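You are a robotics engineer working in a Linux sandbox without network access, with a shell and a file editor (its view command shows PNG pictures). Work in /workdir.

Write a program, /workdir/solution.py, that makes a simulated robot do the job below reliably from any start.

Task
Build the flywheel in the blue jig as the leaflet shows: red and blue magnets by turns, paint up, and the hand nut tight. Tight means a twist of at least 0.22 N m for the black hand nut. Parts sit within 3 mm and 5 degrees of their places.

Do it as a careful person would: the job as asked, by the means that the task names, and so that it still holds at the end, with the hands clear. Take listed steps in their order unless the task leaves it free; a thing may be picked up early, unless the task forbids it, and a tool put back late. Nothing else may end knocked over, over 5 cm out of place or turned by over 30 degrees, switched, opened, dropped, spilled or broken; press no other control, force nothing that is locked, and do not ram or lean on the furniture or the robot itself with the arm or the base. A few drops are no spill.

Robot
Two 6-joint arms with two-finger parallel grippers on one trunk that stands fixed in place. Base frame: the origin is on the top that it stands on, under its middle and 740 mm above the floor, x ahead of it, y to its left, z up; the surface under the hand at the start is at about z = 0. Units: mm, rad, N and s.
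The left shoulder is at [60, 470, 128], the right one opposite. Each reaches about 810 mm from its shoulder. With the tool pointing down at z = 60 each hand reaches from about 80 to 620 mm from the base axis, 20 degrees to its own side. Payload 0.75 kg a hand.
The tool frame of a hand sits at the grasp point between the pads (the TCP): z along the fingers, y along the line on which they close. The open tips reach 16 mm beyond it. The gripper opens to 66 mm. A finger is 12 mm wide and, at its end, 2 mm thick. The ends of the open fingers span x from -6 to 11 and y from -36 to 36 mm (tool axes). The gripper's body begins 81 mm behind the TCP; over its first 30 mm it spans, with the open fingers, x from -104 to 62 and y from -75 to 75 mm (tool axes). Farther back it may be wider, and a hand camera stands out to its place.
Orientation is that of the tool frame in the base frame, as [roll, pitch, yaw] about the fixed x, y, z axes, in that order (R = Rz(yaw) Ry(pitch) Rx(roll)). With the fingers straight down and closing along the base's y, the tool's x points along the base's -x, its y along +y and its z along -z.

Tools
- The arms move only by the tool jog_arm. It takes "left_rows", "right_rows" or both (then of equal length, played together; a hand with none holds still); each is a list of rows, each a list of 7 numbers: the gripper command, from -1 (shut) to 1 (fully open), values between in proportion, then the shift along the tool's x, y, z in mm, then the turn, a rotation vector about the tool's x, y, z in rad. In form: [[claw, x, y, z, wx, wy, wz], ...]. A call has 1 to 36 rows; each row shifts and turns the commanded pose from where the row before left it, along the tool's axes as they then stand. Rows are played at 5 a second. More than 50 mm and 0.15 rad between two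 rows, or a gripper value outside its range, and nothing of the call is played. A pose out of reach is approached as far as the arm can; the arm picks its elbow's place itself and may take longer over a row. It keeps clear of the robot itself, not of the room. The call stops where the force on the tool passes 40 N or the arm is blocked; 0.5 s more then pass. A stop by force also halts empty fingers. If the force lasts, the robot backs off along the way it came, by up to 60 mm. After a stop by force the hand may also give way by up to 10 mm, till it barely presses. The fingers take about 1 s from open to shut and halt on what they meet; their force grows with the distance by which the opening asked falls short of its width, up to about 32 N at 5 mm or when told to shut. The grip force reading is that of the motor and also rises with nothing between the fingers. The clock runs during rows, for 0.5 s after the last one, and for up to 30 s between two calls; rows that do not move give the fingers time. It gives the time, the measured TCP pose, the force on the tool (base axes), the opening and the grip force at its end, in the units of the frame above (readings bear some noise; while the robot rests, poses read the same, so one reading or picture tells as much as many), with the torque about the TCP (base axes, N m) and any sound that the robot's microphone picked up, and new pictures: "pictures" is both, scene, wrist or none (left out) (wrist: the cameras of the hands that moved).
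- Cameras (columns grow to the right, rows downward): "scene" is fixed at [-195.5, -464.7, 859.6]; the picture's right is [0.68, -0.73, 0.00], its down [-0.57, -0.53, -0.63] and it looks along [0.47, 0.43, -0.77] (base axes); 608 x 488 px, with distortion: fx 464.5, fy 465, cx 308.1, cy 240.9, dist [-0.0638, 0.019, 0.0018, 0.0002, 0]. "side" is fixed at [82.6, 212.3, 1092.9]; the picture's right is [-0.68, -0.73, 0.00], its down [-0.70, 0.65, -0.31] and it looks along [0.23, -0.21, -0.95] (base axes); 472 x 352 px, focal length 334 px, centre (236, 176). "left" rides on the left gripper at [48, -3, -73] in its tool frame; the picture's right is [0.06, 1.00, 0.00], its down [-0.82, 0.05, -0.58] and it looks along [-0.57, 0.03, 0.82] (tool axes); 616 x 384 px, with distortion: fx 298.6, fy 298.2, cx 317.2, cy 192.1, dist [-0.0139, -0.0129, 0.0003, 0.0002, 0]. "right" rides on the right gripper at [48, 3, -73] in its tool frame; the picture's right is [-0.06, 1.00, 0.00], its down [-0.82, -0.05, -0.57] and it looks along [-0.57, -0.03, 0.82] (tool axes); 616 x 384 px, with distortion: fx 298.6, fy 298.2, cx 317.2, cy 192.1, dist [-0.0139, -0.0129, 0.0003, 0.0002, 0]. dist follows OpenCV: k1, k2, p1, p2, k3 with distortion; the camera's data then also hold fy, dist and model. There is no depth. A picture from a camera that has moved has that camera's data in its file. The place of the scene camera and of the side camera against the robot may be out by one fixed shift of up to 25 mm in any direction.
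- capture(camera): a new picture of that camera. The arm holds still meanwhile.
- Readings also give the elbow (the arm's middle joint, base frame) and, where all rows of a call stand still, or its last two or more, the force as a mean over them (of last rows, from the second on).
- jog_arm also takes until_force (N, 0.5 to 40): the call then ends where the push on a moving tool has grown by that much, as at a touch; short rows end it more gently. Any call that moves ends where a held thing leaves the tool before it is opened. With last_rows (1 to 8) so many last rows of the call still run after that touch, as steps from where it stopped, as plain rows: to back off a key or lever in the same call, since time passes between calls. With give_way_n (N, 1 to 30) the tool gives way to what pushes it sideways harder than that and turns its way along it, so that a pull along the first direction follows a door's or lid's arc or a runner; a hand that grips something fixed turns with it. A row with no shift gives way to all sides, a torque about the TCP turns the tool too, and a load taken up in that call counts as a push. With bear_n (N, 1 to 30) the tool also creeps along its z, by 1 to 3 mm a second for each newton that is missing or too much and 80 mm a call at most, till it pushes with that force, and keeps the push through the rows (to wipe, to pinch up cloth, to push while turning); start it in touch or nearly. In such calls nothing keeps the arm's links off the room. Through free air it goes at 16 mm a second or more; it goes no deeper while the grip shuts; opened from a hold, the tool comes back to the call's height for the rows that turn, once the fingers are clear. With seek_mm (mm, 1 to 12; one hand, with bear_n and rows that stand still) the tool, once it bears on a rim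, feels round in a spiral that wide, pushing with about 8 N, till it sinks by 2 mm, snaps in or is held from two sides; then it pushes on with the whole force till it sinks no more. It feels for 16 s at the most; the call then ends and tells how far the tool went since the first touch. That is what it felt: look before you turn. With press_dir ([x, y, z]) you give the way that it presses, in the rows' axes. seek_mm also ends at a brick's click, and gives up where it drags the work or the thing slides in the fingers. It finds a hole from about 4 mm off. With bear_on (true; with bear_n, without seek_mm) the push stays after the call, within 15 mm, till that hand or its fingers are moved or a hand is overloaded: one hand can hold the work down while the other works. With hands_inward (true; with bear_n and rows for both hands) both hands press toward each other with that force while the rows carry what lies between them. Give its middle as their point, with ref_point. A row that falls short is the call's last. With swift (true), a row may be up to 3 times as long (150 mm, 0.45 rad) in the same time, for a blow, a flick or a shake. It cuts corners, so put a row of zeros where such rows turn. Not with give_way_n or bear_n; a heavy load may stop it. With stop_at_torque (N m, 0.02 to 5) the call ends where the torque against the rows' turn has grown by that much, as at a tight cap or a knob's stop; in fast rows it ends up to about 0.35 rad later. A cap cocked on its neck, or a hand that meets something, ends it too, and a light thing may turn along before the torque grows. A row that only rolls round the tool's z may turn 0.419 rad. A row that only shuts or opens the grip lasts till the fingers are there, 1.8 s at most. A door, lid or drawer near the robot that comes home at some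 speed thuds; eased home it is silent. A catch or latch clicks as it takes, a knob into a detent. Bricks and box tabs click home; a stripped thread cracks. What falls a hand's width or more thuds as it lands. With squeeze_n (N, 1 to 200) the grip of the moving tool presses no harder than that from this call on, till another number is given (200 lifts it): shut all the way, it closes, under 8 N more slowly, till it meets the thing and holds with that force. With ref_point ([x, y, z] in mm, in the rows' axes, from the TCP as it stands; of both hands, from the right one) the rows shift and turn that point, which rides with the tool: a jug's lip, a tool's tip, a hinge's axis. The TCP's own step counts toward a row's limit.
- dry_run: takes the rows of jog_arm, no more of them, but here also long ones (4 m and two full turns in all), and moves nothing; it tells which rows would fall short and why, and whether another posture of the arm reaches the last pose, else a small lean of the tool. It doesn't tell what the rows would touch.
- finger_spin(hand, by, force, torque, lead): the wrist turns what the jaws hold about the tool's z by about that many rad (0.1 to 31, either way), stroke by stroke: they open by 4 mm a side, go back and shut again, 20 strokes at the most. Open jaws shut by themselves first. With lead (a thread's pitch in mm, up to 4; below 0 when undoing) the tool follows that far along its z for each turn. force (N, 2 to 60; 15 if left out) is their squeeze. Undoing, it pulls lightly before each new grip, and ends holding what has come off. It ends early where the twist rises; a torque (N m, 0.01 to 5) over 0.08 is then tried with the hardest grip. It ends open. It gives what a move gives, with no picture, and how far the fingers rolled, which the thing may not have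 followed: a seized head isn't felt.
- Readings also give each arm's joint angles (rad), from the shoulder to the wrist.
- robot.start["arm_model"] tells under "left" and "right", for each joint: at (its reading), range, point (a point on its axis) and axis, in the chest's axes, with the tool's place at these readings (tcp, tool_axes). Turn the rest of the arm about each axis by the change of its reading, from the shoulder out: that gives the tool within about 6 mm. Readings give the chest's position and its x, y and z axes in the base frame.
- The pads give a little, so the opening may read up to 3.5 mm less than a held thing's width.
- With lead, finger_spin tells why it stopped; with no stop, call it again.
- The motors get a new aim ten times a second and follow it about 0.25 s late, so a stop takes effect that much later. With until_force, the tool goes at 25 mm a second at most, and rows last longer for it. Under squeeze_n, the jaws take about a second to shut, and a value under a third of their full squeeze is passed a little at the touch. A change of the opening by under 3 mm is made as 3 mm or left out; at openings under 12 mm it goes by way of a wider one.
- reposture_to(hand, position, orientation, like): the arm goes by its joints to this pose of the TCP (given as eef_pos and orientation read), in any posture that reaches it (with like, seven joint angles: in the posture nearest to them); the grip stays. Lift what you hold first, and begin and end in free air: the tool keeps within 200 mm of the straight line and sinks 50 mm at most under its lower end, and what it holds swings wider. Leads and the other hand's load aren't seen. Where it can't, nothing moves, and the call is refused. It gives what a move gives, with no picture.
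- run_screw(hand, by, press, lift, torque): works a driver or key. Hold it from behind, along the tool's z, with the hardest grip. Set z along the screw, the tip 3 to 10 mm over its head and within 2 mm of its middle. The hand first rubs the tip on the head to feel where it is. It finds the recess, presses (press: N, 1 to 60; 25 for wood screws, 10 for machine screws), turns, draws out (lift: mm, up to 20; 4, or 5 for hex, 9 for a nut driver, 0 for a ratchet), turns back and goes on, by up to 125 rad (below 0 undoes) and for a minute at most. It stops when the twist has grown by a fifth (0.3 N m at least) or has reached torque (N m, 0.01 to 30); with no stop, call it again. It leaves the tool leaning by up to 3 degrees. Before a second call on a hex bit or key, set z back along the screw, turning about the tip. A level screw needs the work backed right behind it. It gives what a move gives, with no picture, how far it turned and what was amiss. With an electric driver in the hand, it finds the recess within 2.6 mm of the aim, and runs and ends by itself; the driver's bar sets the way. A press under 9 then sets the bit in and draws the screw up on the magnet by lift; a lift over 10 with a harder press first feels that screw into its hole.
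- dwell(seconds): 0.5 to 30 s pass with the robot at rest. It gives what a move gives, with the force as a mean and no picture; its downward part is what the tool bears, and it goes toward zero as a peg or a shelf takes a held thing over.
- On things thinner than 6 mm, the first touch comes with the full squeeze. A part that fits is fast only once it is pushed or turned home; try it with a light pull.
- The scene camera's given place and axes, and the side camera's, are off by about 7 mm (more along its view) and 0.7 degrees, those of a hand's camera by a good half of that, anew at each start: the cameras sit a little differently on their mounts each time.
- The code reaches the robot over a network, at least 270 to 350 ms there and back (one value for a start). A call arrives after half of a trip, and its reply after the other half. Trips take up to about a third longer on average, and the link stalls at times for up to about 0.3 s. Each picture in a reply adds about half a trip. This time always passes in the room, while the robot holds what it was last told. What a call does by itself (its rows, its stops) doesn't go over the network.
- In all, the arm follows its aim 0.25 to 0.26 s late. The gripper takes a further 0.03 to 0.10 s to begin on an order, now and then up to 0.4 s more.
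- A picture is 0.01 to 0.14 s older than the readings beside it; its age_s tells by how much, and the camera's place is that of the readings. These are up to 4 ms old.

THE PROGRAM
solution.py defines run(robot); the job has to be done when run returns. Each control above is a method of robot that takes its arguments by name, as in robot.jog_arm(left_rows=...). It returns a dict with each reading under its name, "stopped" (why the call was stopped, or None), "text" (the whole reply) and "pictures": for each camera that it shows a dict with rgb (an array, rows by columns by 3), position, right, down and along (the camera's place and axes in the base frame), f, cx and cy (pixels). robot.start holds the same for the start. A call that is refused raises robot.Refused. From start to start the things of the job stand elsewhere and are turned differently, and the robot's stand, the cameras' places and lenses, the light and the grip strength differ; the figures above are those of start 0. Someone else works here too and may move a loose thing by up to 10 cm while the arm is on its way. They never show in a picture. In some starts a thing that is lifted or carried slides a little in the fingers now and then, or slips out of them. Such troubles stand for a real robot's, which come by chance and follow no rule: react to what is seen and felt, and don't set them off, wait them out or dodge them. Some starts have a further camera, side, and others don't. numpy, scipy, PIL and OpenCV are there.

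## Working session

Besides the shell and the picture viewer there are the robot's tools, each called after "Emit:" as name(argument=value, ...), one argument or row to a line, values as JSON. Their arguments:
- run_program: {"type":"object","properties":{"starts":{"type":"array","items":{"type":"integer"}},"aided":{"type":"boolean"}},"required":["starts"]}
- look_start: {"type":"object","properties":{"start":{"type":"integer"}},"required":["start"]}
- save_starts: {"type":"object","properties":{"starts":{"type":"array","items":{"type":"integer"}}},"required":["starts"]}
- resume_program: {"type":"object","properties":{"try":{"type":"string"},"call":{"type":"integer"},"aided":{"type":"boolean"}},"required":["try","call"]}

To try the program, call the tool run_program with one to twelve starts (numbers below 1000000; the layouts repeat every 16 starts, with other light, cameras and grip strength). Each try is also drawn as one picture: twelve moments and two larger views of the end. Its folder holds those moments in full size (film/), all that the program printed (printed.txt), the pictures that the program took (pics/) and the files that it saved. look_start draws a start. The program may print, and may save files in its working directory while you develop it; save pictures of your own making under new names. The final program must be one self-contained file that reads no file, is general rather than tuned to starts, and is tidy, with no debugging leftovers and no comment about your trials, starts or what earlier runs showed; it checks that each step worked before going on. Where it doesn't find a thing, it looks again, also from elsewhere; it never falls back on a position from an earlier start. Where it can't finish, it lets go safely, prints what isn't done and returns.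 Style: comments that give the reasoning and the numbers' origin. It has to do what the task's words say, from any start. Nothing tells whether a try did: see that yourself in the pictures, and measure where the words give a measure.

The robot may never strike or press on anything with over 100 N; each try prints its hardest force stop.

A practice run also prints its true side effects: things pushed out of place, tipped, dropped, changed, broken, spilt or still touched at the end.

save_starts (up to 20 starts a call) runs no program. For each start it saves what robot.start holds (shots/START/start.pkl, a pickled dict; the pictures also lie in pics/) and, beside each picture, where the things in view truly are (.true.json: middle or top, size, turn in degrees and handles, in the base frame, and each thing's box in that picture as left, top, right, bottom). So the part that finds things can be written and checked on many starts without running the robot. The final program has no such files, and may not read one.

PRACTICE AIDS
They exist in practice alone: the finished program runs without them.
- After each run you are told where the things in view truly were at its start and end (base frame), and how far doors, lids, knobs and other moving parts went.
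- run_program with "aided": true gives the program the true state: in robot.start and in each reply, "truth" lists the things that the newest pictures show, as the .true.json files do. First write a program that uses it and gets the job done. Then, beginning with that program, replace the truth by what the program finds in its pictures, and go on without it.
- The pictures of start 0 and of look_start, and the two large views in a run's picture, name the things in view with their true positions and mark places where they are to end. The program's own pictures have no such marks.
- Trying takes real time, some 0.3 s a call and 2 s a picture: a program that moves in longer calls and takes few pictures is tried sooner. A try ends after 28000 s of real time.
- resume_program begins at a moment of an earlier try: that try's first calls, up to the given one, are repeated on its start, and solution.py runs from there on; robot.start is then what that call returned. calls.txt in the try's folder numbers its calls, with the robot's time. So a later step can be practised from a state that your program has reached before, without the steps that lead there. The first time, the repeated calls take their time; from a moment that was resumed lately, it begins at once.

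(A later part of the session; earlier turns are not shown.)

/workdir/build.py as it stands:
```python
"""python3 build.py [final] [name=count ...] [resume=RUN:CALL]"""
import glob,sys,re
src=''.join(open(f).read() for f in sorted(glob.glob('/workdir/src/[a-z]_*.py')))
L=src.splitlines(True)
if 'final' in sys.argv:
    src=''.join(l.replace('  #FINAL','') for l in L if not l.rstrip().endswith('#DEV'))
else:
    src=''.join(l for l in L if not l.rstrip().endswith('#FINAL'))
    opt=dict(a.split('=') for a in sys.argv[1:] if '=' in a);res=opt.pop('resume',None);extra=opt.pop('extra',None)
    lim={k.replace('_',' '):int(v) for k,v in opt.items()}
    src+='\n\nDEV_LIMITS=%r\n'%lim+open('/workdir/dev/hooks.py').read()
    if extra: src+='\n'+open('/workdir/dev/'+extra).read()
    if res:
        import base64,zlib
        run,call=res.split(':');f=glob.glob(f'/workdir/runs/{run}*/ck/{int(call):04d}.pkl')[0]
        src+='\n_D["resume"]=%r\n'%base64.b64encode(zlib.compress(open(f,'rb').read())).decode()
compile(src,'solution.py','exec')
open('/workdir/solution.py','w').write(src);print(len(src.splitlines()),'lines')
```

```bash
cd /workdir; sed -n 1,290p src/i_job.py
```

```text
# --------------------------------------------------------------------- job

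# Paces in mm a row: an empty hand, a laden one, near things, and into a fit.
BRISK, LADEN, NEAR, GENTLE = 46, 32, 14, 6
# Where a part is tried, aside of where its fit seems to be (mm): the fits' mouths catch it from about 1 mm off.
PECKS = [(0, 0), (0, 0), (1.2, 0), (-1.2, 0), (0, 1.2), (0, -1.2)]


class Worker:
    """Moves and looks with one arm at a time, while the other waits out of the way."""

    def __init__(self, robot):
        self.robot, self.rig = robot, Rig(robot)
        self.bench = Bench(self.rig.calibration)
        self.planner = Planner(self.rig.calibration, self.bench)
        self.hand, self.held, self.parked = "left", None, set()

    @property
    def arm(self):
        return self.rig.arms[self.hand]

    def tool(self):
        return self.rig.tool(self.hand)

    def move(self, poses, pace, **options):
        self.rig.straight(self.hand, poses, pace, **options)

    def travel(self, goal, opening=None, look=False):
        points = swept_points(max(self.arm.opening, opening or 0), self.held)
        path = self.planner.route(self.hand, self.tool(), goal, points)
        self.parked.discard(self.hand)
        self.rig.follow(self.hand, path, LADEN if self.held else BRISK, opening, look)

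    def park(self):
        """Before its own shoulder a hand is beyond the other's reach."""
        if self.hand not in self.parked:
            self.travel(shift(*SHOULDER[self.hand][:2]) @ shift(240, 0, 200) @ downward(0, 0), FULL_OPENING)
            self.parked.add(self.hand)

    def use(self, hand):
        if hand != self.hand:
            self.park()
            self.hand = hand

    def look_at(self, point, distance, like=None, but=None):
        tool = self.planner.view_pose(self.hand, point, distance, self.tool() if like is None else like, but)
        if tool is None:
            raise Trouble("there is no place to look from")
        self.travel(tool, FULL_OPENING, look=True)
        return self.rig.view

    def sweep(self, hand, points, weights, height, least):
        """Yields views of the table, each time the one that shows most of the weighted points for the way
        to it, till none shows `least`. What has been seen loses its weight."""
        self.use(hand)
        picture, tools = self.rig.look(hand).picture, self.planner.lookouts(hand, height)
        cameras = tools @ self.rig.calibration.mount(hand)
        local = apply(inverse(cameras), points)
        uv = picture.pixels(local)
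        # A rivet can be made out from up to 130 mm farther than straight below the camera.
        shown = (picture.inside(uv, 20) & (sample(cv2.erode(picture.free, np.ones((25, 25))), uv) > 0)
                 & (norm(local) < height + 200) & (local[..., 2] > 0))
        joints = self.rig.calibration.joints(hand, tools)
        while True:
            gains = shown @ weights
            best = (gains / (1.5 + (abs(joints - self.arm.q) * (2, 2, 2, 1, 1, 1)).max(1))).argmax()
            if gains[best] < least:
                return
            try:
                self.travel(tools[best], FULL_OPENING, look=True)
                weights[shown[best]] *= .5 * self.bench.hidden(points[shown[best]], cameras[best, :3, 3]) + .03
                yield self.rig.view
            except Trouble:
                pass
            shown[best] = False


class Surveyor(Worker):
    """Finds the jig, calibrates the arms on it and finds the parts."""

    def find_jig(self):
        pictures = self.robot.start["pictures"]
        for hand in SIDE:
            if not self.rig.place_camera(hand, pictures[hand]):
                self.use(hand)
                self.park()
                self.rig.place_camera(hand, self.rig.look(hand).data)
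        fixed = [name for name in ("scene", "side") if name in pictures]
        support, pose = max((self.bench.spot_jig(Picture(pictures[name])) for name in fixed), key=lambda f: f[0])
        if support < .6:
            for hand in SIDE:
                self.use(hand)
                self.park()
            support, pose = max((self.bench.spot_jig(Picture(self.robot.capture(camera=name)["pictures"][name]))
                                 for name in fixed), key=lambda f: f[0])
        if support < .5:
            raise Trouble("the jig wasn't found")
        self.bench.add_fixture("jig", JIG, pose)

    def calibrate(self, hand, turns_and_pitches):
        """Views of the jig with the wrist turned and pitched in several ways tell the joints' errors apart."""
        self.use(hand)
        views, good = [], 0
        for turn, pitch in np.array(turns_and_pitches) * DEG:
            middle = apply(self.bench.jig(), JIG.middle)
            bearing = np.arctan2(*(middle - SHOULDER[hand])[1::-1])
            views.append(self.look_at(middle, 210, downward(bearing + turn, pitch)))
            good += self.bench.measure(views[-1], "jig")
        if good < 2:
            raise Trouble(f"the {hand} arm couldn't be calibrated")
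        return views

    def table_points(self):
        points = apply(self.bench.jig(), grid(*(np.arange(*ends, 30) for ends in AREA.T), [10]))
        return points[clearance(shift(*points.T), np.zeros((1, 4)), self.bench.furniture(), -50) > 0]

    def survey(self):
        bench = self.bench
        self.find_jig()
        views = self.calibrate("right", [(0, -5), (50, 25), (110, 0), (-40, 20), (-100, 0)])
        for aside in (0, -90, 90):
            if bench.leaflet is None:
                views.append(self.look_at(apply(bench.jig(), (185, aside, 20)), 300, downward(0, 25 * DEG)))
                bench.find_leaflet(views[-1:])
        points = self.table_points()
        weights = np.ones(len(points))
        for hand in ("right", "left"):
            if hand == "left":
                views += self.calibrate("left", [(0, 0), (-60, 10), (60, 10)])
            for view in self.sweep(hand, points, weights, 170, 9):
                bench.measure(view, "jig")
                views.append(view)
            if hand == "right":
                for name, shape in (("magnet rack", MAGNET_RACK), ("rivet rack", RIVET_RACK)):
                    bench.find_rack(views, name, shape)
                    for view in views if name in bench.fixtures else ():
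                        bench.measure(view, name)
                        view.picture.forget()
        self.rig.calibration.fix("jig")
        log("survey", len(views), "views; jig", pose_text(bench.jig()), [(n, pose_text(inverse(bench.jig()) @ p)) for n, p in zip("mr", [p for _, p in bench.racks()])], "leaflet", None if bench.leaflet is None else pose_text(inverse(bench.jig()) @ bench.leaflet))  #DEV
        for kind in KINDS.values():
            bench.scan(views, kind, sum(len(step.seats) for step in STEPS if step.name == kind.name))
        log_parts(self)  #DEV
        dev_examine_all(self)  #DEV

    def search(self, kind, near, radius):
        """Searches the table within about that radius of a point for one more part of the kind."""
        points = self.table_points()
        weights = np.exp(-.5 * (norm(points - near) / radius) ** 4)
        hands = sorted(SIDE, key=lambda hand: norm(SHOULDER[hand] - near) - 200 * (hand == self.hand))
        for hand in hands:
            if weights.sum() > 6:
                for view in self.sweep(hand, points, weights, 130, 1.5):
                    for part in self.bench.scan([view], kind, 1, thorough=True):
                        log("  found", kind.name, "%.2f" % part.likeness, pose_text(part.pose))  #DEV
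                        return True
        return False

    def refit(self, view, part, poses, reach, turn):
        """The best fit of a loose part from these poses. Far from the jig the calibration may be out by
        some mm in height, which the apparent size of all but the smallest parts shows."""
        shape = part.kind.shape
        sighting = view.update().sighting(shape, self.bench.screens(part.middle(), part))
        pose = sighting.search(poses, reach)[0][1]
        large = shape.radius > 30
        poses = [shift(z=z) @ pose for z in ((-3, 0, 3) if large else (0,))]
        fit = sighting.best(poses, 4, spread(2, 2 if large else 1, 1, turn))
        if turn > 2:
            fit.pose = part.kind.turned(sighting, fit.pose)
        log("   fit", part.kind.name, "%.2f %.2f %.2f" % (fit.likeness, fit.support, fit.seen), pose_text(fit.pose), pose_text(difference(part.pose, fit.pose, shape.middle)))  #DEV
        snap("fit " + part.kind.name, sighting, fit.pose)  #DEV
        return fit

    def examine(self, view, part):
        """Fits a loose part anew in a close view; returns whether it is there."""
        kind, fits = part.kind, []
        for attitude in (None, *kind.tumbled):
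            poses = self.bench.standings(kind, part.middle(), attitude) + [part.pose] * (attitude is None)
            fits.append(self.refit(view, part, poses, 14 + .2 * kind.shape.radius, 6))
            if fits[-1].likeness * fits[-1].support > .45:
                break
        fit = max(fits, key=lambda f: f.likeness * f.support)
        if fit.likeness * fit.support < .22:
            return False
        part.pose, part.likeness = fit.pose, 1 + fit.likeness
        return True


class Handler(Surveyor):
    """Takes parts up and puts them down."""

    def feel(self, first=False):
        """Measures the held part in the newest picture. It may have slid, or swung about the pads. But what
        lies behind it has edges too, so only a clearly better fit counts as a change."""
        held, shape = self.held, self.held.kind.shape
        sighting = self.rig.view.update().in_hand(shape, self.bench.screens(apply(self.tool(), held.middle())))
        loose = np.array([1, .3, 1, 4 * DEG, 3 * DEG, 3 * DEG])
        fit = sighting.refine(held.pose, loose if first else loose / 2, self.gripped, COARSE[3:])
        changed = first
        if first or fit.support < held.likeness - .1:
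            pads, large = shift(PAD_MIDDLE, 0, TIP - 3), shape.radius > 30
            angles = grid(range(-12, 13, 4), (-6, -3, 0, 3, 6) if large else [0])
            if fit.support < .4:
                angles = np.vstack([angles, grid([*range(-80, -12, 6), *range(18, 81, 6)], [0])])
            other = sighting.best([pads @ rot(1, a) @ rot(0, b) @ inverse(pads) @ held.pose for a, b in angles * DEG], 4, loose)
            log("    searched %.2f vs %.2f" % (other.support, fit.support), level=2)  #DEV
            if other.support > fit.support + (.06 if large else .18):
                fit, changed = other, True
        log("   feel %.2f %.2f" % (fit.support, fit.seen), pose_text(difference(held.pose, fit.pose, shape.middle)), "*" * changed)  #DEV
        snap("feel " + held.kind.name, sighting, fit.pose)  #DEV
        if fit.support > .35:
            held.pose = fit.pose
            if changed:
                self.gripped, held.likeness = fit.pose, fit.support

    def pick(self, part, plan):
        kind = part.kind
        grasp = part.pose @ plan.grip
        tips = apply(grasp, hand_points(plan.opening))[:, 2].min()
        rise = part.corners()[:, 2].max() + 10 - tips
        self.travel(shift(z=rise) @ grasp, plan.opening, look=True)
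        fit = self.refit(self.rig.view, part, [part.pose], 5, 2)
        if fit.likeness * fit.support < .15:
            raise Trouble(f"the {kind.name} has gone")
        part.pose = fit.pose
        grasp = part.pose @ plan.grip
        self.move([shift(z=rise - 4) @ grasp, grasp], NEAR)
        miss = difference(self.tool(), grasp, (0, 0, TIP))[:3]
        if norm(miss) > 4:
            raise Trouble("the fingers met something")
        if norm(miss) > 1.3:
            self.move(grasp, NEAR)
        before = self.tool()  #DEV
        width = self.rig.grip(self.hand, 0)
        log("   grip %.1f of %.1f" % (width, plan.hold.width), "off", pose_text(difference(np.eye(4), inverse(grasp) @ before, (0, 0, TIP))), "moved", pose_text(difference(np.eye(4), inverse(before) @ self.tool(), (0, 0, TIP))))  #DEV
        # The pads give, so the opening may read up to 3.5 mm short.
        if not max(plan.hold.width - 4, .8) < width < plan.hold.width + 3:
            raise Trouble(f"the fingers didn't close on the {kind.name}")
        # The pads centre the part along their closing line.
        in_hand = inverse(self.tool()) @ part.pose
        in_hand = shift(y=(inverse(plan.grip) - in_hand)[1] @ np.r_[plan.grip[:3, 3], 1]) @ in_hand
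        self.bench.loose.remove(part)
        self.held, self.gripped = Part(kind, in_hand, tries=part.tries, hold=plan.hold), in_hand
        self.arm.load = [(5, self.held.middle(), kind.mass)]
        self.move(shift(z=28) @ self.tool(), NEAR, look=True)
        self.feel(first=True)

    def withdraw(self):
        """Rises straight up till the hand, with its fingers open, and its load are over all that is near."""
        tool, points = self.tool(), swept_points(FULL_OPENING, self.held)
        tops = [apply(pose, shape.corners)[:, 2].max() for shape, pose in self.bench.obstacles()
                if shape.distance(apply(inverse(pose), tool[:3, 3] * (1, 1, 0) + UP)) < 40]
        level = min(max(tops, default=0), STUD_TOP + 15) + 12
        self.rig.follow(self.hand, self.planner.raised(self.hand, tool, points, max(level, 40)), NEAR)

    def release(self):
        opening, self.held = self.held.hold.width + RELEASE + .5, None
        self.rig.grip(self.hand, opening, relax=True)
        self.withdraw()

    def aim(self, pose):
        """The tool's pose that puts the held part there."""
        return pose @ inverse(self.held.pose)

    def put_down(self, pose):
        held = self.held
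        self.travel(self.aim(shift(z=15) @ pose), look=True)
        self.feel()
        # Aiming a little too low makes sure that the part stands before it is let go.
        self.move([self.aim(shift(z=z) @ pose) for z in (8, -2)], GENTLE, touching=True)
        log("   put down", pose_text(difference(pose, self.tool() @ held.pose)))  #DEV
        self.bench.loose.append(Part(held.kind, shift(*(self.tool() @ held.pose - pose)[:2, 3]) @ pose, 2, held.tries))
        self.release()

    def lay_down(self):
        """Puts the held part on a free place as it hangs in the fingers."""
        held = self.held
        for spot in self.planner.free_spots([self.hand], held.kind.shape.bound + 15):
            bearing = np.arctan2(*(spot - SHOULDER[self.hand])[1::-1])
            pose = downward(bearing, 0) @ held.pose
            points = np.vstack([apply(pose, held.kind.shape.corners), apply(downward(bearing, 0), hand_points(0))])
            return self.put_down(shift(*(spot - apply(pose, held.kind.shape.middle))[:2], 1 - points[:, 2].min()) @ pose)
        raise Defeat(f"there is no room to put the {held.kind.name} down")


class Builder(Handler):
    """Follows the leaflet."""
```

```bash
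cd /workdir; sed -n 290,520p src/i_job.py; cat dev/hooks.py
```

```text
    def sight_jig(self, view=None):
        """Where the jig is by the newest picture, for the arm as it stands now."""
        view = self.rig.view
        screens = [(self.held.kind.shape, view.update().tool @ self.held.pose)] if self.held else []
        sighting, fit = self.bench.sight(view, "jig", screens)
        log("   jig %.2f %.2f" % (fit.support, fit.seen), pose_text(difference(self.bench.jig(), fit.pose, (0, 0, 45))))  #DEV
        snap("jig", sighting, fit.pose)  #DEV
        return fit.pose if fit.support > .4 else self.bench.jig()

    def misplacement(self, seat):
        """Measures both the held part and the seat; returns where the seat is, and the part's nudge from it."""
        self.feel()
        place = self.sight_jig() @ seat
        log("   over", pose_text(difference(place, self.tool() @ self.held.pose)))  #DEV
        return place, difference(place, self.tool() @ self.held.pose)

    def release_height(self, place):
        """How far over its seat the held part is when the fingers can go no deeper."""
        heights = np.arange(0, self.held.kind.entry - 2, .5)
        rooms = clearance(self.aim(shift(z=heights) @ place), swept_points(self.held.hold.width + RELEASE),
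                          [(shape, self.bench.jig() @ pose) for shape, pose in self.bench.assembly()])
        return heights[np.argmax(rooms >= min(1, rooms.max()))]

    def insert(self, seat):
        """Brings the held part into the mouth of its fit. Where it sits up on the edge, it is lifted and
        tried a little aside. Returns where the seat is."""
        kind = self.held.kind
        self.travel(self.aim(self.bench.jig() @ shift(z=kind.hover) @ seat), look=True)
        place, miss = self.misplacement(seat)
        for aside in PECKS:
            for _ in range(3):
                heights = max(miss[2] - 4, kind.entry + 4), kind.entry + 4
                self.move([self.aim(shift(z=z) @ place) for z in heights], NEAR, look=True)
                place, miss = self.misplacement(seat)
                if norm(miss[:2]) < 1.5 and norm(miss[3:]) < 1.5 * DEG:
                    break
            inside = max(kind.entry - 5, 0)
            self.move([self.aim(shift(*aside, z) @ place) for z in (kind.entry + 2, inside)], GENTLE, touching=True, look=True)
            self.feel()
            miss = difference(place, self.tool() @ self.held.pose)
            log("   entered", pose_text(miss), "of", inside)  #DEV
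            if miss[2] < inside + 2.5:
                return shift(*aside) @ place
        raise Trouble(f"the {kind.name} won't go in")

    def set_in(self, seat, nominal):
        kind, tries = self.held.kind, self.held.tries
        place = self.insert(seat)
        if kind.name == "nut":
            return self.screw_on(seat, nominal)
        height = self.release_height(place)
        self.move(self.aim(shift(z=height or -1) @ place), GENTLE, touching=True)
        log("   down", pose_text(difference(place, self.tool() @ self.held.pose)), "of", height)  #DEV
        self.bench.seated.append(Part(kind, seat, tries=tries, seat=nominal))
        self.release()

    def screw_on(self, seat, nominal):
        kind, self.held = self.held.kind, None
        self.bench.seated.append(Part(kind, seat, seat=nominal))
        for _ in range(5):
            reply = self.rig.spin(self.hand, by=31, force=20, torque=.35, lead=1.25)
            log(reply["text"], pose_text(inverse(self.bench.jig()) @ self.tool()))  #DEV
            if reply["stopped"]:
                break
        self.rig.grip(self.hand, 50)
        self.withdraw()

    def check(self, part):
        """Looks at a part that has been set in; returns its fit, in the jig's frame."""
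        bench, kind = self.bench, part.kind
        middle = apply(bench.jig(), part.middle())
        view = self.look_at(middle, 135 + kind.shape.radius, but=part)
        bench.seated.remove(part)
        _, jig = bench.sight(view, "jig", [(kind.shape, bench.jig() @ part.pose)])
        sighting = Sighting(view.picture, inverse(jig.pose) @ view.picture.pose, kind.shape, bench.assembly())
        bench.seated.append(part)
        fit = sighting.best([shift(z=z) @ part.pose for z in np.arange(0, kind.entry + 2, 2)], 1.5, spread(.5, 2, 1.5, 3))
        log("   check jig %.2f" % jig.support, pose_text(difference(bench.jig(), jig.pose, (0, 0, 45))), "part %.2f %.2f %.2f" % (fit.likeness, fit.support, fit.seen), pose_text(difference(part.seat, fit.pose)))  #DEV
        snap("check " + kind.name, sighting, fit.pose)  #DEV
        return fit

    def settle(self, part):
        fit = self.check(part)
        part.checked = True
        if fit.support > .5:
            part.pose = shift(*fit.pose[:2, 3], part.seat[2, 3]) @ rot(2, heading(fit.pose))

    def free_seats(self, step):
        """The step's free seats in each turn that fits: as the leaflet has them, and as the guide really offers them."""
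        taken = [part.seat for part in self.bench.seated if part.kind.name == step.name]
        free = [seat for seat in step.seats if all(norm((seat - other)[:3, 3]) > 1 for other in taken)]
        free = free[:max(DEV_LIMITS.get(step.name, 99) - len(taken), 0)]  #DEV
        nominal = (np.reshape(free, (-1, 1, 4, 4)) @ turns(KINDS[step.name].symmetry)).reshape(-1, 4, 4)
        for guide in self.bench.seated:
            if guide.kind.name == step.guide:
                offset = guide.pose @ inverse(guide.seat)
                return nominal, shift(*offset[:2, 3]) @ rot(2, heading(offset)) @ nominal
        return nominal, nominal

    def seating(self, part, seats, hands):
        """The best plan that takes a part straight into a seat, or None."""
        kind = part.kind
        order = np.arange(len(seats)) // kind.symmetry * (.6 if kind.name == "rivet" else 0)
        plans = [self.planner.plan(hand, part, self.bench.jig() @ shift(z=kind.drop) @ seats, order, True) for hand in hands]
        return min((plan for plan in plans if plan), key=lambda plan: plan.cost + (plan.hand == "left"), default=None)

    def staging(self, part, seats, hands):
        """The best plan that stands a part on the table, where a new grip can take it into a seat, or None."""
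        kind, found = part.kind, []
        for hand in hands:
            for spot in self.planner.free_spots({hand, "right"}, norm(kind.shape.corners[:, :2]).max(), part):
                poses = shift(*spot) @ turns(18)
                plan = self.planner.plan(hand, part, poses, np.zeros(len(poses)), False)
                if plan:
                    plan.spot, pose = poses[plan.goal], part.pose
                    staged = Part(kind, plan.spot)
                    part.pose = pose if part.hold else plan.spot @ shift(z=-1e3)  # it is no longer in its own way
                    onward = self.seating(staged, seats, SIDE)
                    part.pose = pose
                    if onward:
                        plan.cost += onward.cost
                        found.append(plan)
                if sum(plan.hand == hand for plan in found) > 1:
                    break
        return min(found, key=lambda plan: plan.cost, default=None)

    def choose(self, part, seats, hands):
        """The plan for a part, or None. A detour has to be much easier than the straight way."""
        direct = self.seating(part, seats, hands)
        if direct and direct.cost < 7 + 3 * part.tries:
            return direct
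        detour = self.staging(part, seats, hands)
        return detour if detour and (not direct or detour.cost < direct.cost - 2 - 3 * part.tries) else direct

    def fetch(self, step):
        """Takes up a part for the step, if it is where it was last seen."""
        kind, bench = KINDS[step.name], self.bench
        if not any(part.kind is kind for part in bench.loose):
            bench.mistaken = []
            if not self.search(kind, bench.jig()[:3, 3], 600):
                raise Defeat(f"no {kind.name} was found")
        part = max((part for part in bench.loose if part.kind is kind), key=lambda p: p.likeness - p.tries / 3)
        seats, hands = self.free_seats(step)[1], sorted(SIDE, key=lambda hand: norm(SHOULDER[hand] - part.middle()))
        plan = self.choose(part, seats, hands)
        log("PART", kind.name, pose_text(part.pose), plan and (plan.hand, round(float(plan.cost), 1)))  #DEV
        self.use(plan.hand if plan else hands[0])
        view = self.look_at(part.middle(), 135 + kind.shape.radius, part.pose @ plan.grip if plan else None, part)
        if not self.examine(view, part):
            bench.loose.remove(part)
            bench.mistaken.append(part)
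            self.search(kind, part.middle(), 120)
            return
        plan = self.choose(part, seats, [self.hand])
        part.tries += 1
        if not plan:
            raise Trouble(f"the {kind.name} can't be reached")
        log("   plan cost %.1f" % plan.cost, "lean %.0f" % (180 - tilt(part.pose @ plan.grip) / DEG), "opening", plan.opening, "goal", plan.goal if plan.spot is None else pose_text(plan.spot))  #DEV
        self.pick(part, plan)

    def deliver(self, step):
        """Sets the held part in, or puts it down for a better grip."""
        nominal, seats = self.free_seats(step)
        plan = self.choose(self.held, seats, [self.hand])
        log("   deliver", plan and ("cost %.1f" % plan.cost, pose_text(seats[plan.goal]) if plan.spot is None else "spot " + pose_text(plan.spot)))  #DEV
        if not plan:
            self.lay_down()
        elif plan.spot is None:
            self.set_in(seats[plan.goal], nominal[plan.goal])
        else:
            self.put_down(plan.spot)

    def recover(self):
        """Gets the hand clear after a trouble, and keeps hold of the part if it is still there."""
        held = self.held
        if held and self.rig.grip(self.hand, 0) < max(held.hold.width - 4, .8):
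            self.held, self.arm.load = None, []
            self.withdraw()
            self.search(held.kind, self.tool()[:3, 3] * (1, 1, 0), 120)
        else:
            if not held and not self.arm.asked:
                self.rig.grip(self.hand, self.arm.opening + 2 * RELEASE, relax=True)
            self.withdraw()

    def advance(self, step):
        """Does the next thing that the step needs. Returns whether the step was done already."""
        unchecked = [part for part in self.bench.seated if not part.checked]
        if self.held:
            self.deliver(step)
        elif unchecked:
            self.settle(unchecked[0])
        elif len(self.free_seats(step)[0]):
            self.fetch(step)
        else:
            return True
        return False

    def build(self):
        for step in STEPS:
            troubled = False
            for _ in range(8 * len(step.seats) + 12):
                dev_checkpoint(self, troubled)  #DEV
                try:
                    if troubled:
                        troubled = False
                        self.recover()
                    elif self.advance(step):
                        break
                except Trouble as trouble:
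                    dev_trouble(trouble)  #DEV
                    troubled = True
            else:
                raise Defeat(f"the {step.name} isn't in")


def run(robot):
    robot = dev_wrap(robot)  #DEV
    builder = Builder(robot)
    try:
        if not dev_resume(builder):  #DEV
            builder.survey()  #DEV
        builder.survey()  #FINAL
        builder.build()
        print("The flywheel is built.")
    except (Trouble, Defeat) as trouble:
        print("Not done:", trouble)
    builder.park()
    dev_end(builder)  #DEV
# development hooks, appended to the program by build.py
import os, sys, time, pickle, traceback
np.set_printoptions(precision=2, suppress=True, linewidth=200)
_D = dict(t=0., n=0, out=None, snaps=[], truth={}, replay=False, calls=0)
def pose_text(p):
    p = np.asarray(p)
    if p.shape == (4, 4): return "(%.1f %.1f %.1f t%.1f h%.1f)" % (*p[:3, 3], tilt(p) / DEG, heading(p) / DEG)
    return "[%.1f %.1f %.1f|%.1f %.1f %.1f]" % (*p[:3], *p[3:] / DEG)
def log(*a, level=1):
    if _D['out']: print(("%d %.0f" % (_D['calls'], _D['t'])) + (" ~" if level > 1 else ""), *a, file=_D['out'], flush=True)
def snap(tag, sighting, pose):
    if not _D['out'] or _D.get('nosnap'): return
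    pic = sighting.picture; k = 2
    im = cv2.resize(pic.rgb[..., ::-1], None, fx=k, fy=k, interpolation=cv2.INTER_CUBIC)
    if pose is not None:
        uv = sighting.drawn(pose, sighting.edges(pose))[0]; uv = (uv[sighting.usable(uv)] + .5) * k - .5
        for u in uv: cv2.circle(im, (int(round(u[0])), int(round(u[1]))), 1, (255, 0, 255), -1)
        if len(uv):
            x0, y0 = np.maximum(uv.min(0) - 50, 0).astype(int); x1, y1 = (uv.max(0) + 50).astype(int); im = im[y0:y1, x0:x1]
    os.makedirs(_D['dir'] + '/snaps', exist_ok=True)
    cv2.imwrite(_D['dir'] + '/snaps/%04d_%s.jpg' % (_D['calls'], tag.replace(' ', '_')), im[::-1, ::-1], [cv2.IMWRITE_JPEG_QUALITY, 88])
def log_parts(job):
    for p in job.bench.loose: log("  part", p.kind.name, "%.2f" % p.likeness, pose_text(p.pose))
class _Wrap:
    def __init__(s, robot):
        s.robot, s.start, s.Refused = robot, robot.start, robot.Refused
        s.f = None if _D['replay'] else open('replies.pkl', 'wb')
        if s.f: pickle.dump(('start', {}, robot.start), s.f)
    def __getattr__(s, name):
        def call(**kw):
            r = getattr(s.robot, name)(**kw); _D['calls'] += 1; _D['t'] = r.get('time_s', _D['t'])
            if s.f: pickle.dump((name, kw, r), s.f); s.f.flush()
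            if _D['t'] > DEV_LIMITS.get('time', 1e9) and not _D.get('late'): _D['late'] = 1; raise Defeat('dev: time')
            for t in r.get('truth') or []:
                key = (t['name'], *t['centre'], t.get('tilt'))
                if key not in _D['truth'] and _D['calls'] > 45: log("      truth", t['name'], t['centre'], 'yaw', t.get('yaw'), 'tilt', t.get('tilt'), level=2)
                _D['truth'][key] = 1
            return r
        return call
def dev_wrap(robot):
    if not _D['replay']: _D['out'] = open('out.txt', 'w'); _D['dir'] = '.'
    _D['c0'] = time.process_time()
    return _Wrap(robot)
def dev_end(job):
    log("END cpu %.0f" % (time.process_time() - _D['c0']))
    print("t", _D['t'], "cpu %.0f" % (time.process_time() - _D['c0']))
def _state(job):
    c, b = job.rig.calibration, job.bench
    def part(p):
        d = dict(p.__dict__); d['kind'] = p.kind.name; d['hold'] = p.hold and p.kind.holds.index(p.hold); return d
    return dict(calls=_D['calls'], cal=dict(c.__dict__), arms={h: dict(a.__dict__) for h, a in job.rig.arms.items()},
                fixtures=list(b.fixtures), leaflet=b.leaflet, lists={k: [part(p) for p in v] for k, v in b.__dict__.items() if isinstance(v, list)},
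                held=job.held and part(job.held), job={k: v for k, v in job.__dict__.items() if k not in ('robot', 'rig', 'bench', 'planner', 'held')})
def dev_checkpoint(job, troubled):
    if troubled or _D['replay']: return
    os.makedirs('ck', exist_ok=True); pickle.dump(_state(job), open('ck/%04d.pkl' % _D['calls'], 'wb'))
def dev_load(job, s):
    def part(d):
        k = KINDS[d['kind']]; p = Part(k, None); p.__dict__.update(d); p.kind = k; p.hold = None if d['hold'] is None else k.holds[d['hold']]; return p
    job.rig.calibration.__dict__.update(s['cal']); _D['calls'] = s['calls']
    for h, a in job.rig.arms.items(): a.__dict__.update(s['arms'][h])
    job.bench.fixtures = {n: {'jig': JIG, 'magnet rack': MAGNET_RACK, 'rivet rack': RIVET_RACK}[n] for n in s['fixtures']}
    job.bench.leaflet = s['leaflet']
    for k, v in s['lists'].items(): setattr(job.bench, k, [part(d) for d in v])
    job.held = s['held'] and part(s['held']); job.__dict__.update(s['job'])
def dev_resume(job):
    if 'state' in _D: s = _D['state']
    elif 'resume' in _D:
        import base64, zlib
        s = pickle.loads(zlib.decompress(base64.b64decode(_D['resume'])))
    else: return False
    dev_load(job, s); return True
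def dev_trouble(trouble):
    log("TROUBLE", trouble); _D['troubles'] = _D.get('troubles', 0) + 1
    if _D['troubles'] > DEV_LIMITS.get('troubles', 12): raise Defeat("dev: too many troubles")
def dev_examine_all(job):
    if not DEV_LIMITS.get('examine'): return
    for p in sorted(job.bench.loose, key=lambda p: -p.pose[1, 3]):
        try:
            job.use(min(SIDE, key=lambda h: norm(SHOULDER[h] - p.middle()))); log("EXAMINE", p.kind.name, pose_text(p.pose))
            log("  ->", job.examine(job.look_at(p.middle(), 135 + p.kind.shape.radius, None, p), p))
        except Trouble as t: log("TROUBLE", t)
```

```bash
cd /workdir; cat dev/x_nut.py; cat dev/ck.py; cat dev/lg.sh; cat dev/plantest.py; cat dev/off.py; ls runs; free -m
```

```text
def _nut_truth(r):
    return [(t['centre'], t.get('yaw'), t.get('tilt')) for t in r.get('truth') or [] if 'nut' in t['name']]
def _survey(self):
    bench = self.bench
    self.find_jig()
    views = self.calibrate("right", [(0, -5), (50, 25), (110, 0), (-40, 20), (-100, 0)])
    views.append(self.look_at(apply(bench.jig(), (185, 0, 20)), 300, downward(0, 25 * DEG)))
    bench.find_leaflet(views[-1:])
    points = self.table_points(); weights = np.ones(len(points))
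    for view in self.sweep("right", points, weights, 170, 9):
        bench.measure(view, "jig"); views.append(view)
    for name, shape in (("magnet rack", MAGNET_RACK), ("rivet rack", RIVET_RACK)):
        bench.find_rack(views, name, shape)
    self.rig.calibration.fix("jig")
    for kind in KINDS.values():
        bench.scan(views, kind, sum(len(step.seats) for step in STEPS if step.name == kind.name))
    log_parts(self)
Builder.survey = _survey
STEPS[:] = [Step("bar", shift(z=[57.]) @ rot(2, 90 * DEG)), Step("nut", shift(z=[69.]))]
KINDS["bar"].entry, KINDS["bar"].hover = 28, 40
KINDS["nut"].entry, KINDS["nut"].hover = 16, 29
_set_in = Builder.set_in
def set_in(self, seat, nominal):
    kind = self.held.kind
    if kind.name != "nut": return _set_in(self, seat, nominal)
    variant = int(abs(self.robot.start["left_eef_pos"][0]) * 10) % 2
    seats = seat @ turns(6)
    q = self.rig.calibration.joints(self.hand, self.aim(self.bench.jig() @ seats))
    seat = seats[np.argmin(abs(q[:, 5] + 2.3))]
    self.travel(self.aim(self.bench.jig() @ shift(z=kind.hover) @ seat), look=True)
    place, miss = self.misplacement(seat)
    for z in (8, 3):
        self.move(self.aim(shift(z=kind.entry + z) @ place), NEAR, look=True)
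        place, miss = self.misplacement(seat)
    self.move([self.aim(shift(z=z) @ place) for z in (kind.entry + 1, kind.entry - 4)], GENTLE, touching=True, look=True)
    self.misplacement(seat)
    log("variant", variant, "q6 %.2f" % self.arm.q[5], "in hand", pose_text(self.held.pose))
    def show(r):
        log("  T", _nut_truth(r), "tool", pose_text(inverse(self.bench.jig()) @ self.tool()), "q6 %.2f" % self.arm.q[5], "w", self.arm.opening, "F", r[self.hand + "_contact_force"], r[self.hand + "_moment"], r["stopped"])
    def jog(rows, **k):
        r = self.robot.jog_arm(**{self.hand + "_rows": rows}, pictures="wrist", **k); self.rig.take_in(self.hand, r); show(r); return r
    def z(): return (inverse(place) @ self.tool() @ held.pose)[2, 3]
    held = self.held
    def jog(rows, look=False, **k):
        r = self.robot.jog_arm(**{self.hand + "_rows": rows}, **({"pictures": "wrist"} if look else {}), **k); self.rig.take_in(self.hand, r)
        log("  at", pose_text(difference(place, self.tool() @ held.pose))[:-1].split("|")[0], "q6 %.3f" % self.arm.q[5], "w", self.arm.opening, "F", r[self.hand + "_contact_force"], r[self.hand + "_moment"], (r["stopped"] or "")[:70], r.get("sound") or r.get("sounds") or "")
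        return r
    speed = (.4, .2)[variant]
    zero = [0, 0, 0, 0, 0, 0]
    for k in range(16):
        a = min(2.75 - self.arm.q[5], 300 * DEG); n = int(a / speed) + 1
        q0 = self.arm.q[5]
        r = jog([[-1, 0, 0, .2 * a / n, 0, 0, a / n]] * n + [[-1] + zero], stop_at_torque=.15, look=True)
        if r["stopped"]:
            open("stop%d.txt" % k, "w").write(r["text"])
            if z() < 2.5: break
        back = int((self.arm.q[5] + 2.75) / (60 * DEG)) * 60 * DEG; n = int(back / .41) + 1
        jog([[.45] + zero] + [[.45, 0, 0, 0, 0, 0, -back / n]] * n + [[.45] + zero] * 2 + [[-1] + zero])
    if self.arm.q[5] > 2:
        back = 120 * DEG; n = 6
        jog([[.45] + zero] + [[.45, 0, 0, 0, 0, 0, -back / n]] * n + [[.45] + zero] * 2 + [[-1] + zero])
    for k in range(30):
        r = jog([[-1, 0, 0, 0, 0, 0, .02], [-1] + zero])
        if abs(r[self.hand + "_moment"][2]) > .9: break
    self.held = None
    self.bench.seated.append(Part(kind, seat, seat=nominal))
    self.arm.start_anew()
    self.rig.grip(self.hand, 50)
    self.withdraw()
Builder.set_in = set_in
"""job_at(run, call): job from the newest checkpoint <= call, with the readings and the view of that call"""
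from core import *
from replay import records
import os
_log,_snap=log,snap
exec(open('/workdir/dev/hooks.py').read());_D['replay']=True
_R={}
def recs(run):
    if run not in _R: _R.clear();_R[run]=list(records(run))
    return _R[run]
class Fake: pass
def job_at(run,call,ck=None):
    R=recs(run);rb=Fake();rb.start=R[0][2];job=Builder(rb)
    cks=[int(os.path.basename(f)[:4]) for f in glob.glob(f'/workdir/runs/{run}/ck/*.pkl')]
    ck=ck or max([c for c in cks if c<=call] or [min(cks)])
    dev_load(job,pickle.load(open(glob.glob(f'/workdir/runs/{run}/ck/%04d.pkl'%ck)[0],'rb')))
    r=R[call][2];h=next((h for h in SIDE if h+'_rows' in R[call][1]),job.hand);job.hand=h;job.rig.take_in(h,r);job.reply=r;_D['calls']=call
    return job
def pictured(run,a=0,b=10**9): return [i for i,r in enumerate(recs(run)) if a<=i<=b and i and r[2].get('pictures')]
#!/bin/bash
# lg.sh RUN [from_call] [to_call] [extra grep -v]
awk -v a=${2:-0} -v b=${3:-99999} '$1>=a && $1<=b' /workdir/runs/$1*/out.txt | grep -v " ~ " | grep -v "measure\|  part \| jig 0\| feel ${4}" | cut -c1-150
from off import *
exec(open('hooks.py').read().split('def log')[0])
for s in map(int,sys.argv[1:]):
  f=f'/tmp/bench{s}.pkl'
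  d,rig,b,views=setup(s)
  for kind in KINDS.values(): b.scan(views,kind,COUNT.get(kind.name,1))
  rb=Fake();rb.start=d['start'];job=Builder(rb);job.rig=rig;job.bench=b;job.planner=Planner(rig.calibration,b)
  for step in STEPS:
    kind=KINDS[step.name]
    for part in [p for p in b.loose if p.kind is kind]:
        t=time.time();nom,seats=job.free_seats(step)
        plan=job.choose(part,seats,sorted(SIDE,key=lambda hand:norm(SHOULDER[hand]-part.middle())));k=0
        if not plan: print(kind.name,pose_text(part.pose),'NO PLAN');b.loose.remove(part)
        else:
          t1=time.time();spot=plan.spot
          b.loose.remove(part);goal=(b.jig()@shift(z=kind.hover)@seats[plan.goal] if spot is None else spot)@plan.grip
          try: path=job.planner.route(plan.hand,shift(z=28)@part.pose@plan.grip,goal,swept_points(plan.hold.width,Part(kind,inverse(plan.grip))));top=apply(rig.calibration.tool(plan.hand,path[5:-5])@inverse(plan.grip),(0,0,0))[:,2].min()
          except Trouble: top=-1
          if plan.cost>4.5 or spot is not None or top<0 or top>110 or kind.name=='cup': print(' ',kind.name,pose_text(part.pose),plan.hand,'cost %.1f lean %.0f'%(plan.cost,180-tilt(part.pose@plan.grip)/DEG),plan.opening,plan.goal,'' if spot is None else pose_text(spot),'level %.0f'%top,'t %.2f %.2f'%(t1-t,time.time()-t1))
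          k=plan.goal if spot is None else 0
        b.seated.append(Part(kind,seats[k],seat=nom[k]))
from core import *
NAMES={'flywheel cup':'cup','flywheel hub':'hub','steel rivet':'rivet','magnet cage':'cage','red magnet':'red magnet','blue magnet':'blue magnet','magnet liner':'liner','clamp bar':'bar','hand nut':'nut','black hand nut':'nut'}
COUNT={'rivet':6,'red magnet':4,'blue magnet':4}
class Fake: pass
def truths(d):
    T={}
    for r in [d['start']]+d['log']:
        for t in r.get('truth',[]): T[(t['name'],tuple(t['centre']))]=t
    return list(T.values())
def setup(s):
    d=load(s);rb=Fake();rb.start=d['start'];rig=Rig(rb);b=Bench(rig.calibration)
    for h in SIDE: assert rig.place_camera(h,d['start']['pictures'][h])
    sup,pose=b.spot_jig(Picture(d['start']['pictures']['scene']));print(s,'jig from scene %.2f'%sup,pose[:2,3],heading(pose)/DEG)
    b.add_fixture('jig',JIG,pose)
    views=[]
    for r in d['log']:
        if r['tag']=='odd': continue
        a=rig.arms[r['hand']];a.read(r);views.append(View(rig.calibration,a,r['pictures'][r['hand']]));views[-1].tag=r['tag']
    jv=[v for v in views if v.tag=='jig'];k=min(2,len(jv)-1);jv=jv[k:]+jv[:k]
    n=[b.measure(v,'jig') for v in jv+[v for v in views if v.tag!='jig']]
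    right=[v for v in views if v.hand=='right'];b.find_leaflet(right)
    for name,shape in(('magnet rack',MAGNET_RACK),('rivet rack',RIVET_RACK)):
        b.find_rack(right,name,shape)
        if name in b.fixtures: n+=[b.measure(v,name) for v in right]
    rig.calibration.fix('jig')
    for v in views: v.picture.forget()
    print('  ',sum(n),'fits',[(inverse(b.jig())@p)[:2,3].round(1) for _,p in b.racks()+b.furniture()[-1:]])
    return d,rig,b,views
if __name__=='__main__':
  for s in map(int,sys.argv[1:]):
    t=time.time();d,rig,b,views=setup(s);t1=time.time();T=truths(d)
    for kind in KINDS.values():
        n=COUNT.get(kind.name,1);got=b.scan(views,kind,n+3);tt=[x for x in T if NAMES[x['name']]==kind.name];out=[]
        b.loose=[p for p in b.loose if not any(p is g for g in got[n:])]
        for p in got:
            e=min([norm(p.middle()[:2]-x['centre'][:2]) for x in tt],default=-1)
            out.append('%.2f'%p.likeness+('' if 0<=e<15 else '?' if e<0 else '!(%d,%d)'%tuple(p.middle()[:2])))
        miss=[(x['centre'],x['tilt']) for x in tt if not any(norm(p.middle()[:2]-x['centre'][:2])<15 for p in got)]
        print('   ',kind.name,*out,'MISSED %s'%miss if miss else '',end=';')
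    print('\n   time %.1f %.1f'%(t1-t,time.time()-t1))
002_start0
003_start0
004_start0
005_start0
006_start1
006_start14
006_start2
006_start3
006_start4
006_start5
007_start0
007_start10
007_start11
007_start12
007_start13
007_start15
007_start6
007_start7
007_start8
007_start9
008_start0
008_start1
008_start3
008_start5
009_start0
009_start1
009_start3
010_start0
011_start0
011_start10
011_start12
011_start8
012_start0
012_start12
012_start14
013_start0
013_start10
013_start12
013_start15
013_start8
014_start0
014_start10
014_start11
014_start12
014_start8
014_start9
015_start0
015_start10
015_start12
015_start13
015_start8
016_start0
016_start13
016_start8
               total        used        free      shared  buff/cache   available
Mem:            3984         364        3049          13         799        3620
Swap:              0           0           0
```

View /workdir/start0/pics/000_scene.png

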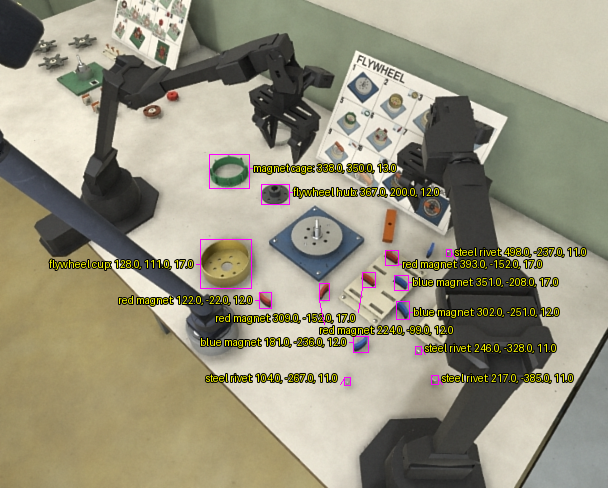

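```bash
cd /workdir; dev/lg.sh 014_start8 28 130 | cut -c1-130
```

```text
29 131 survey 25 views; jig (319.1 11.6 0.0 t0.0 h0.1) [('m', '(9.5 -189.9 0.0 t0.0 h0.0)'), ('r', '(25.0 -334.8 0.0 t0.0 h-0.0)')
29 131 PART cup (209.8 194.3 -0.5 t0.0 h115.0) ('left', 0.9)
30 166    fit cup 0.70 0.82 1.00 (210.5 196.0 -1.9 t0.4 h116.7) [0.7 1.6 -1.4|0.4 0.2 1.7]
30 166    plan cost 0.9 lean 10 opening 13.3 goal 1
31 169    fit cup 0.35 0.85 0.49 (210.0 195.9 -1.1 t0.9 h116.6) [-0.4 0.3 0.8|-1.2 0.0 -0.1]
34 173    grip 3.6 of 3.3 off [-1.2 -0.5 -0.7|-0.1 -0.0 0.1] moved [0.4 0.0 0.3|0.2 -0.1 0.7]
35 175    deliver None
37 182    put down [0.7 0.1 -1.5|-0.2 -0.0 -0.1]
39 186 PART cup (135.7 196.9 53.2 t71.3 h105.6) None
40 189    fit cup 0.72 0.84 0.98 (143.4 188.2 -2.9 t1.1 h106.4) [3.6 7.0 -44.6|-69.8 -18.6 0.3]
40 189    plan cost 0.9 lean 10 opening 13.3 goal 1
41 192    fit cup 0.40 0.88 0.52 (142.1 188.6 -1.0 t0.9 h106.3) [-0.9 0.4 1.9|-0.2 1.1 -0.1]
44 197    grip 3.6 of 3.3 off [0.6 -0.1 0.1|0.0 0.0 0.2] moved [1.1 0.1 0.4|0.1 0.3 -0.3]
45 199    deliver ('cost 0.4', '(0.0 0.0 30.0 t0.0 h180.0)')
46 205    over [1.2 -1.5 67.6|-0.0 -0.4 -0.1]
47 208    over [-0.3 -1.7 11.5|-0.6 0.3 -0.2]
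48 210    over [-0.1 1.9 6.3|0.1 -0.1 0.1]
49 212    over [0.2 0.1 8.7|0.2 -0.1 0.2]
50 213    entered [0.0 -1.0 5.2|-3.9 -0.6 -0.6] of 0
51 216    over [0.3 0.9 7.0|3.8 0.7 0.7]
52 218    over [0.5 -1.0 8.8|-0.1 0.1 -0.2]
53 220    entered [-0.2 -0.9 3.9|-2.3 -0.8 -0.4] of 0
54 222    over [0.2 1.0 8.5|1.7 0.2 0.4]
55 224    over [-0.6 -0.2 9.3|0.1 -0.3 -0.3]
56 226    entered [-0.0 -1.1 4.9|-3.3 -1.1 -0.6] of 0
57 228    over [-0.2 1.0 6.4|3.3 0.8 0.5]
58 230    over [-0.4 -1.2 8.4|0.2 0.2 -0.2]
59 232    entered [-0.7 -0.3 2.5|-0.1 -0.4 -0.1] of 0
60 234    over [0.4 0.4 8.7|-0.1 0.1 0.4]
61 236    entered [-0.4 0.1 2.6|-0.6 0.7 -0.4] of 0
62 238    over [1.4 0.4 10.1|0.2 0.1 0.2]
63 240    entered [-0.2 -0.9 4.5|-4.1 -2.7 -0.5] of 0
63 240 TROUBLE the cup won't go in
65 243    deliver ('cost 0.4', '(0.0 0.0 30.0 t0.0 h180.0)')
66 246    over [0.9 0.3 64.0|2.9 1.0 0.6]
67 248    over [0.8 -0.8 10.0|0.1 -0.2 0.0]
68 250    entered [-0.4 0.2 1.2|-0.0 -0.1 -0.1] of 0
69 252    down [-0.0 -0.8 1.2|-0.3 -0.2 0.0] of 0.0
72 259 PART hub (471.1 57.3 -0.0 t0.0 h-130.2) ('left', 0.9)
73 264    fit hub 0.80 0.86 1.00 (469.1 56.0 -0.4 t0.3 h-131.2) [-1.9 -1.3 -0.4|0.1 0.3 -1.0]
73 264    plan cost 1.0 lean 10 opening 41 goal 0
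74 267    fit hub 0.74 0.77 0.89 (468.6 56.8 -0.8 t0.5 h-131.2) [-0.5 0.7 -0.4|0.1 0.1 -0.1]
77 272    grip 30.4 of 31.0 off [0.0 0.3 1.1|-0.1 -0.1 0.0] moved [0.5 -0.6 0.7|0.1 0.2 -0.1]
78 274    deliver ('cost 0.3', '(0.0 0.0 34.0 t0.0 h0.0)')
80 287    over [0.5 0.4 64.3|0.3 0.2 0.2]
81 290    over [1.0 -1.0 26.5|-0.2 -0.2 0.1]
82 292    entered [-0.0 0.1 18.4|0.5 -0.1 0.2] of 18
83 294    down [0.1 0.0 0.2|0.4 0.1 -0.0] of 0.0
86 300 PART rivet (528.8 -276.9 -0.0 t0.0 h0.0) ('right', 1.5)
88 310    fit rivet 0.55 0.47 1.00 (527.2 -273.4 0.6 t0.3 h0.0) [-1.5 3.4 0.6|0.3 0.2 0.0]
88 310    fit rivet 0.40 0.40 1.00 (552.3 -279.0 2.5 t79.8 h166.4) [13.0 0.4 -6.5|-108.4 12.9 129.8]
88 310    fit rivet 0.37 0.33 1.00 (534.0 -274.8 22.5 t179.2 h164.8) [5.3 2.2 0.5|73.3 164.3 1.2]
88 310    plan cost 1.6 lean 0 opening 21 goal 13
89 312    fit rivet 0.61 0.54 1.00 (526.8 -273.8 1.5 t0.5 h0.0) [-0.4 -0.4 0.9|0.2 0.1 0.0]
91 315    grip 9.6 of 11.0 off [0.6 1.1 0.2|-0.0 0.0 0.1] moved [0.3 -0.4 0.7|-0.2 0.2 -0.1]
92 317    deliver ('cost 1.5', 'spot (139.1 -13.7 0.0 t0.0 h100.0)')
95 329    put down [0.5 0.7 -0.6|0.1 -0.2 0.1]
97 333 PART rivet (139.7 -13.0 0.0 t0.0 h100.0) ('right', 1.5)
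98 336    fit rivet 0.56 0.47 1.00 (139.5 -13.6 0.4 t0.5 h-0.0) [-0.3 -0.5 0.4|-0.1 -0.6 -100.0]
98 336    fit rivet 0.47 0.47 1.00 (133.5 11.8 2.0 t79.9 h-72.4) [-2.9 14.5 -7.1|-26.7 108.8 -133.4]
98 336    fit rivet 0.49 0.49 1.00 (139.3 -5.9 21.8 t179.7 h-99.3) [-0.4 7.2 -0.2|-43.6 174.6 0.4]
98 336    plan cost 1.6 lean 0 opening 21 goal 18
99 339    fit rivet 0.50 0.45 1.00 (139.6 -13.4 0.6 t0.6 h0.0) [0.1 0.2 0.2|0.1 -0.2 0.0]
102 343    grip 9.6 of 11.0 off [-0.1 -0.6 -0.3|0.1 -0.1 -0.0] moved [0.1 0.4 0.1|-0.1 0.0 0.1]
103 345    deliver ('cost 1.0', '(0.2 26.7 22.0 t0.0 h0.2)')
104 350    over [1.1 -1.9 32.6|0.1 0.5 -0.4]
105 352    over [-1.2 2.2 24.2|0.6 0.5 -0.2]
106 354    over [0.4 0.5 20.6|-0.0 -0.2 0.2]
107 356    entered [-0.1 0.2 10.4|0.5 -0.9 -0.1] of 12
108 358    down [-0.9 -0.2 2.7|-0.2 0.2 -0.1] of 2.5
111 363 PART rivet (350.4 -449.2 -0.0 t0.0 h0.0) ('right', 1.1)
112 369    fit rivet 0.67 0.58 1.00 (352.0 -449.5 0.5 t0.5 h-0.0) [1.7 -0.3 0.5|0.4 0.3 -0.0]
112 369    fit rivet 0.46 0.43 1.00 (378.6 -452.4 2.3 t80.1 h170.8) [17.5 -1.4 -6.7|-111.2 8.9 132.2]
112 369    fit rivet 0.42 0.39 1.00 (360.0 -449.3 22.6 t179.4 h28.9) [9.6 -0.2 0.6|178.4 -18.6 0.2]
112 369    plan cost 1.2 lean 0 opening 21 goal 13
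113 373    fit rivet 0.59 0.51 1.00 (351.3 -449.0 1.4 t0.5 h-0.0) [-0.7 0.5 0.8|0.1 -0.0 -0.0]
115 376    grip 9.6 of 11.0 off [0.1 -0.5 0.1|0.1 0.1 0.1] moved [0.1 -0.0 0.3|-0.1 -0.1 0.0]
116 378    deliver ('cost 2.2', '(0.3 -27.3 22.0 t0.0 h105.2)')
117 385    over [-1.7 -0.0 35.1|0.1 -0.3 -0.0]
118 387    over [-1.2 0.3 21.8|-0.4 0.2 -0.1]
119 389    entered [0.1 4.2 17.3|-1.0 0.5 -0.1] of 12
120 391    over [0.2 1.3 20.3|1.5 -0.2 -0.1]
121 393    over [-1.1 -0.4 20.7|0.7 1.2 -0.3]
122 395    entered [0.3 1.1 13.7|0.4 -0.6 0.2] of 12
123 397    down [-0.6 1.4 5.2|0.1 -0.1 0.3] of 4.5
126 403 PART cage (263.7 346.0 -0.0 t0.0 h0.0) ('left', 1.9)
128 412    fit cage 0.66 0.59 1.00 (264.0 344.6 -0.8 t0.6 h1.6) [0.4 -1.4 -0.8|0.0 0.6 1.6]
128 412    plan cost 2.0 lean 0 opening 12 goal 7
129 416    fit cage 0.33 0.53 0.40 (263.9 344.4 -1.3 t1.7 h1.5) [0.1 -0.1 -0.6|-0.6 1.0 -0.1]
```

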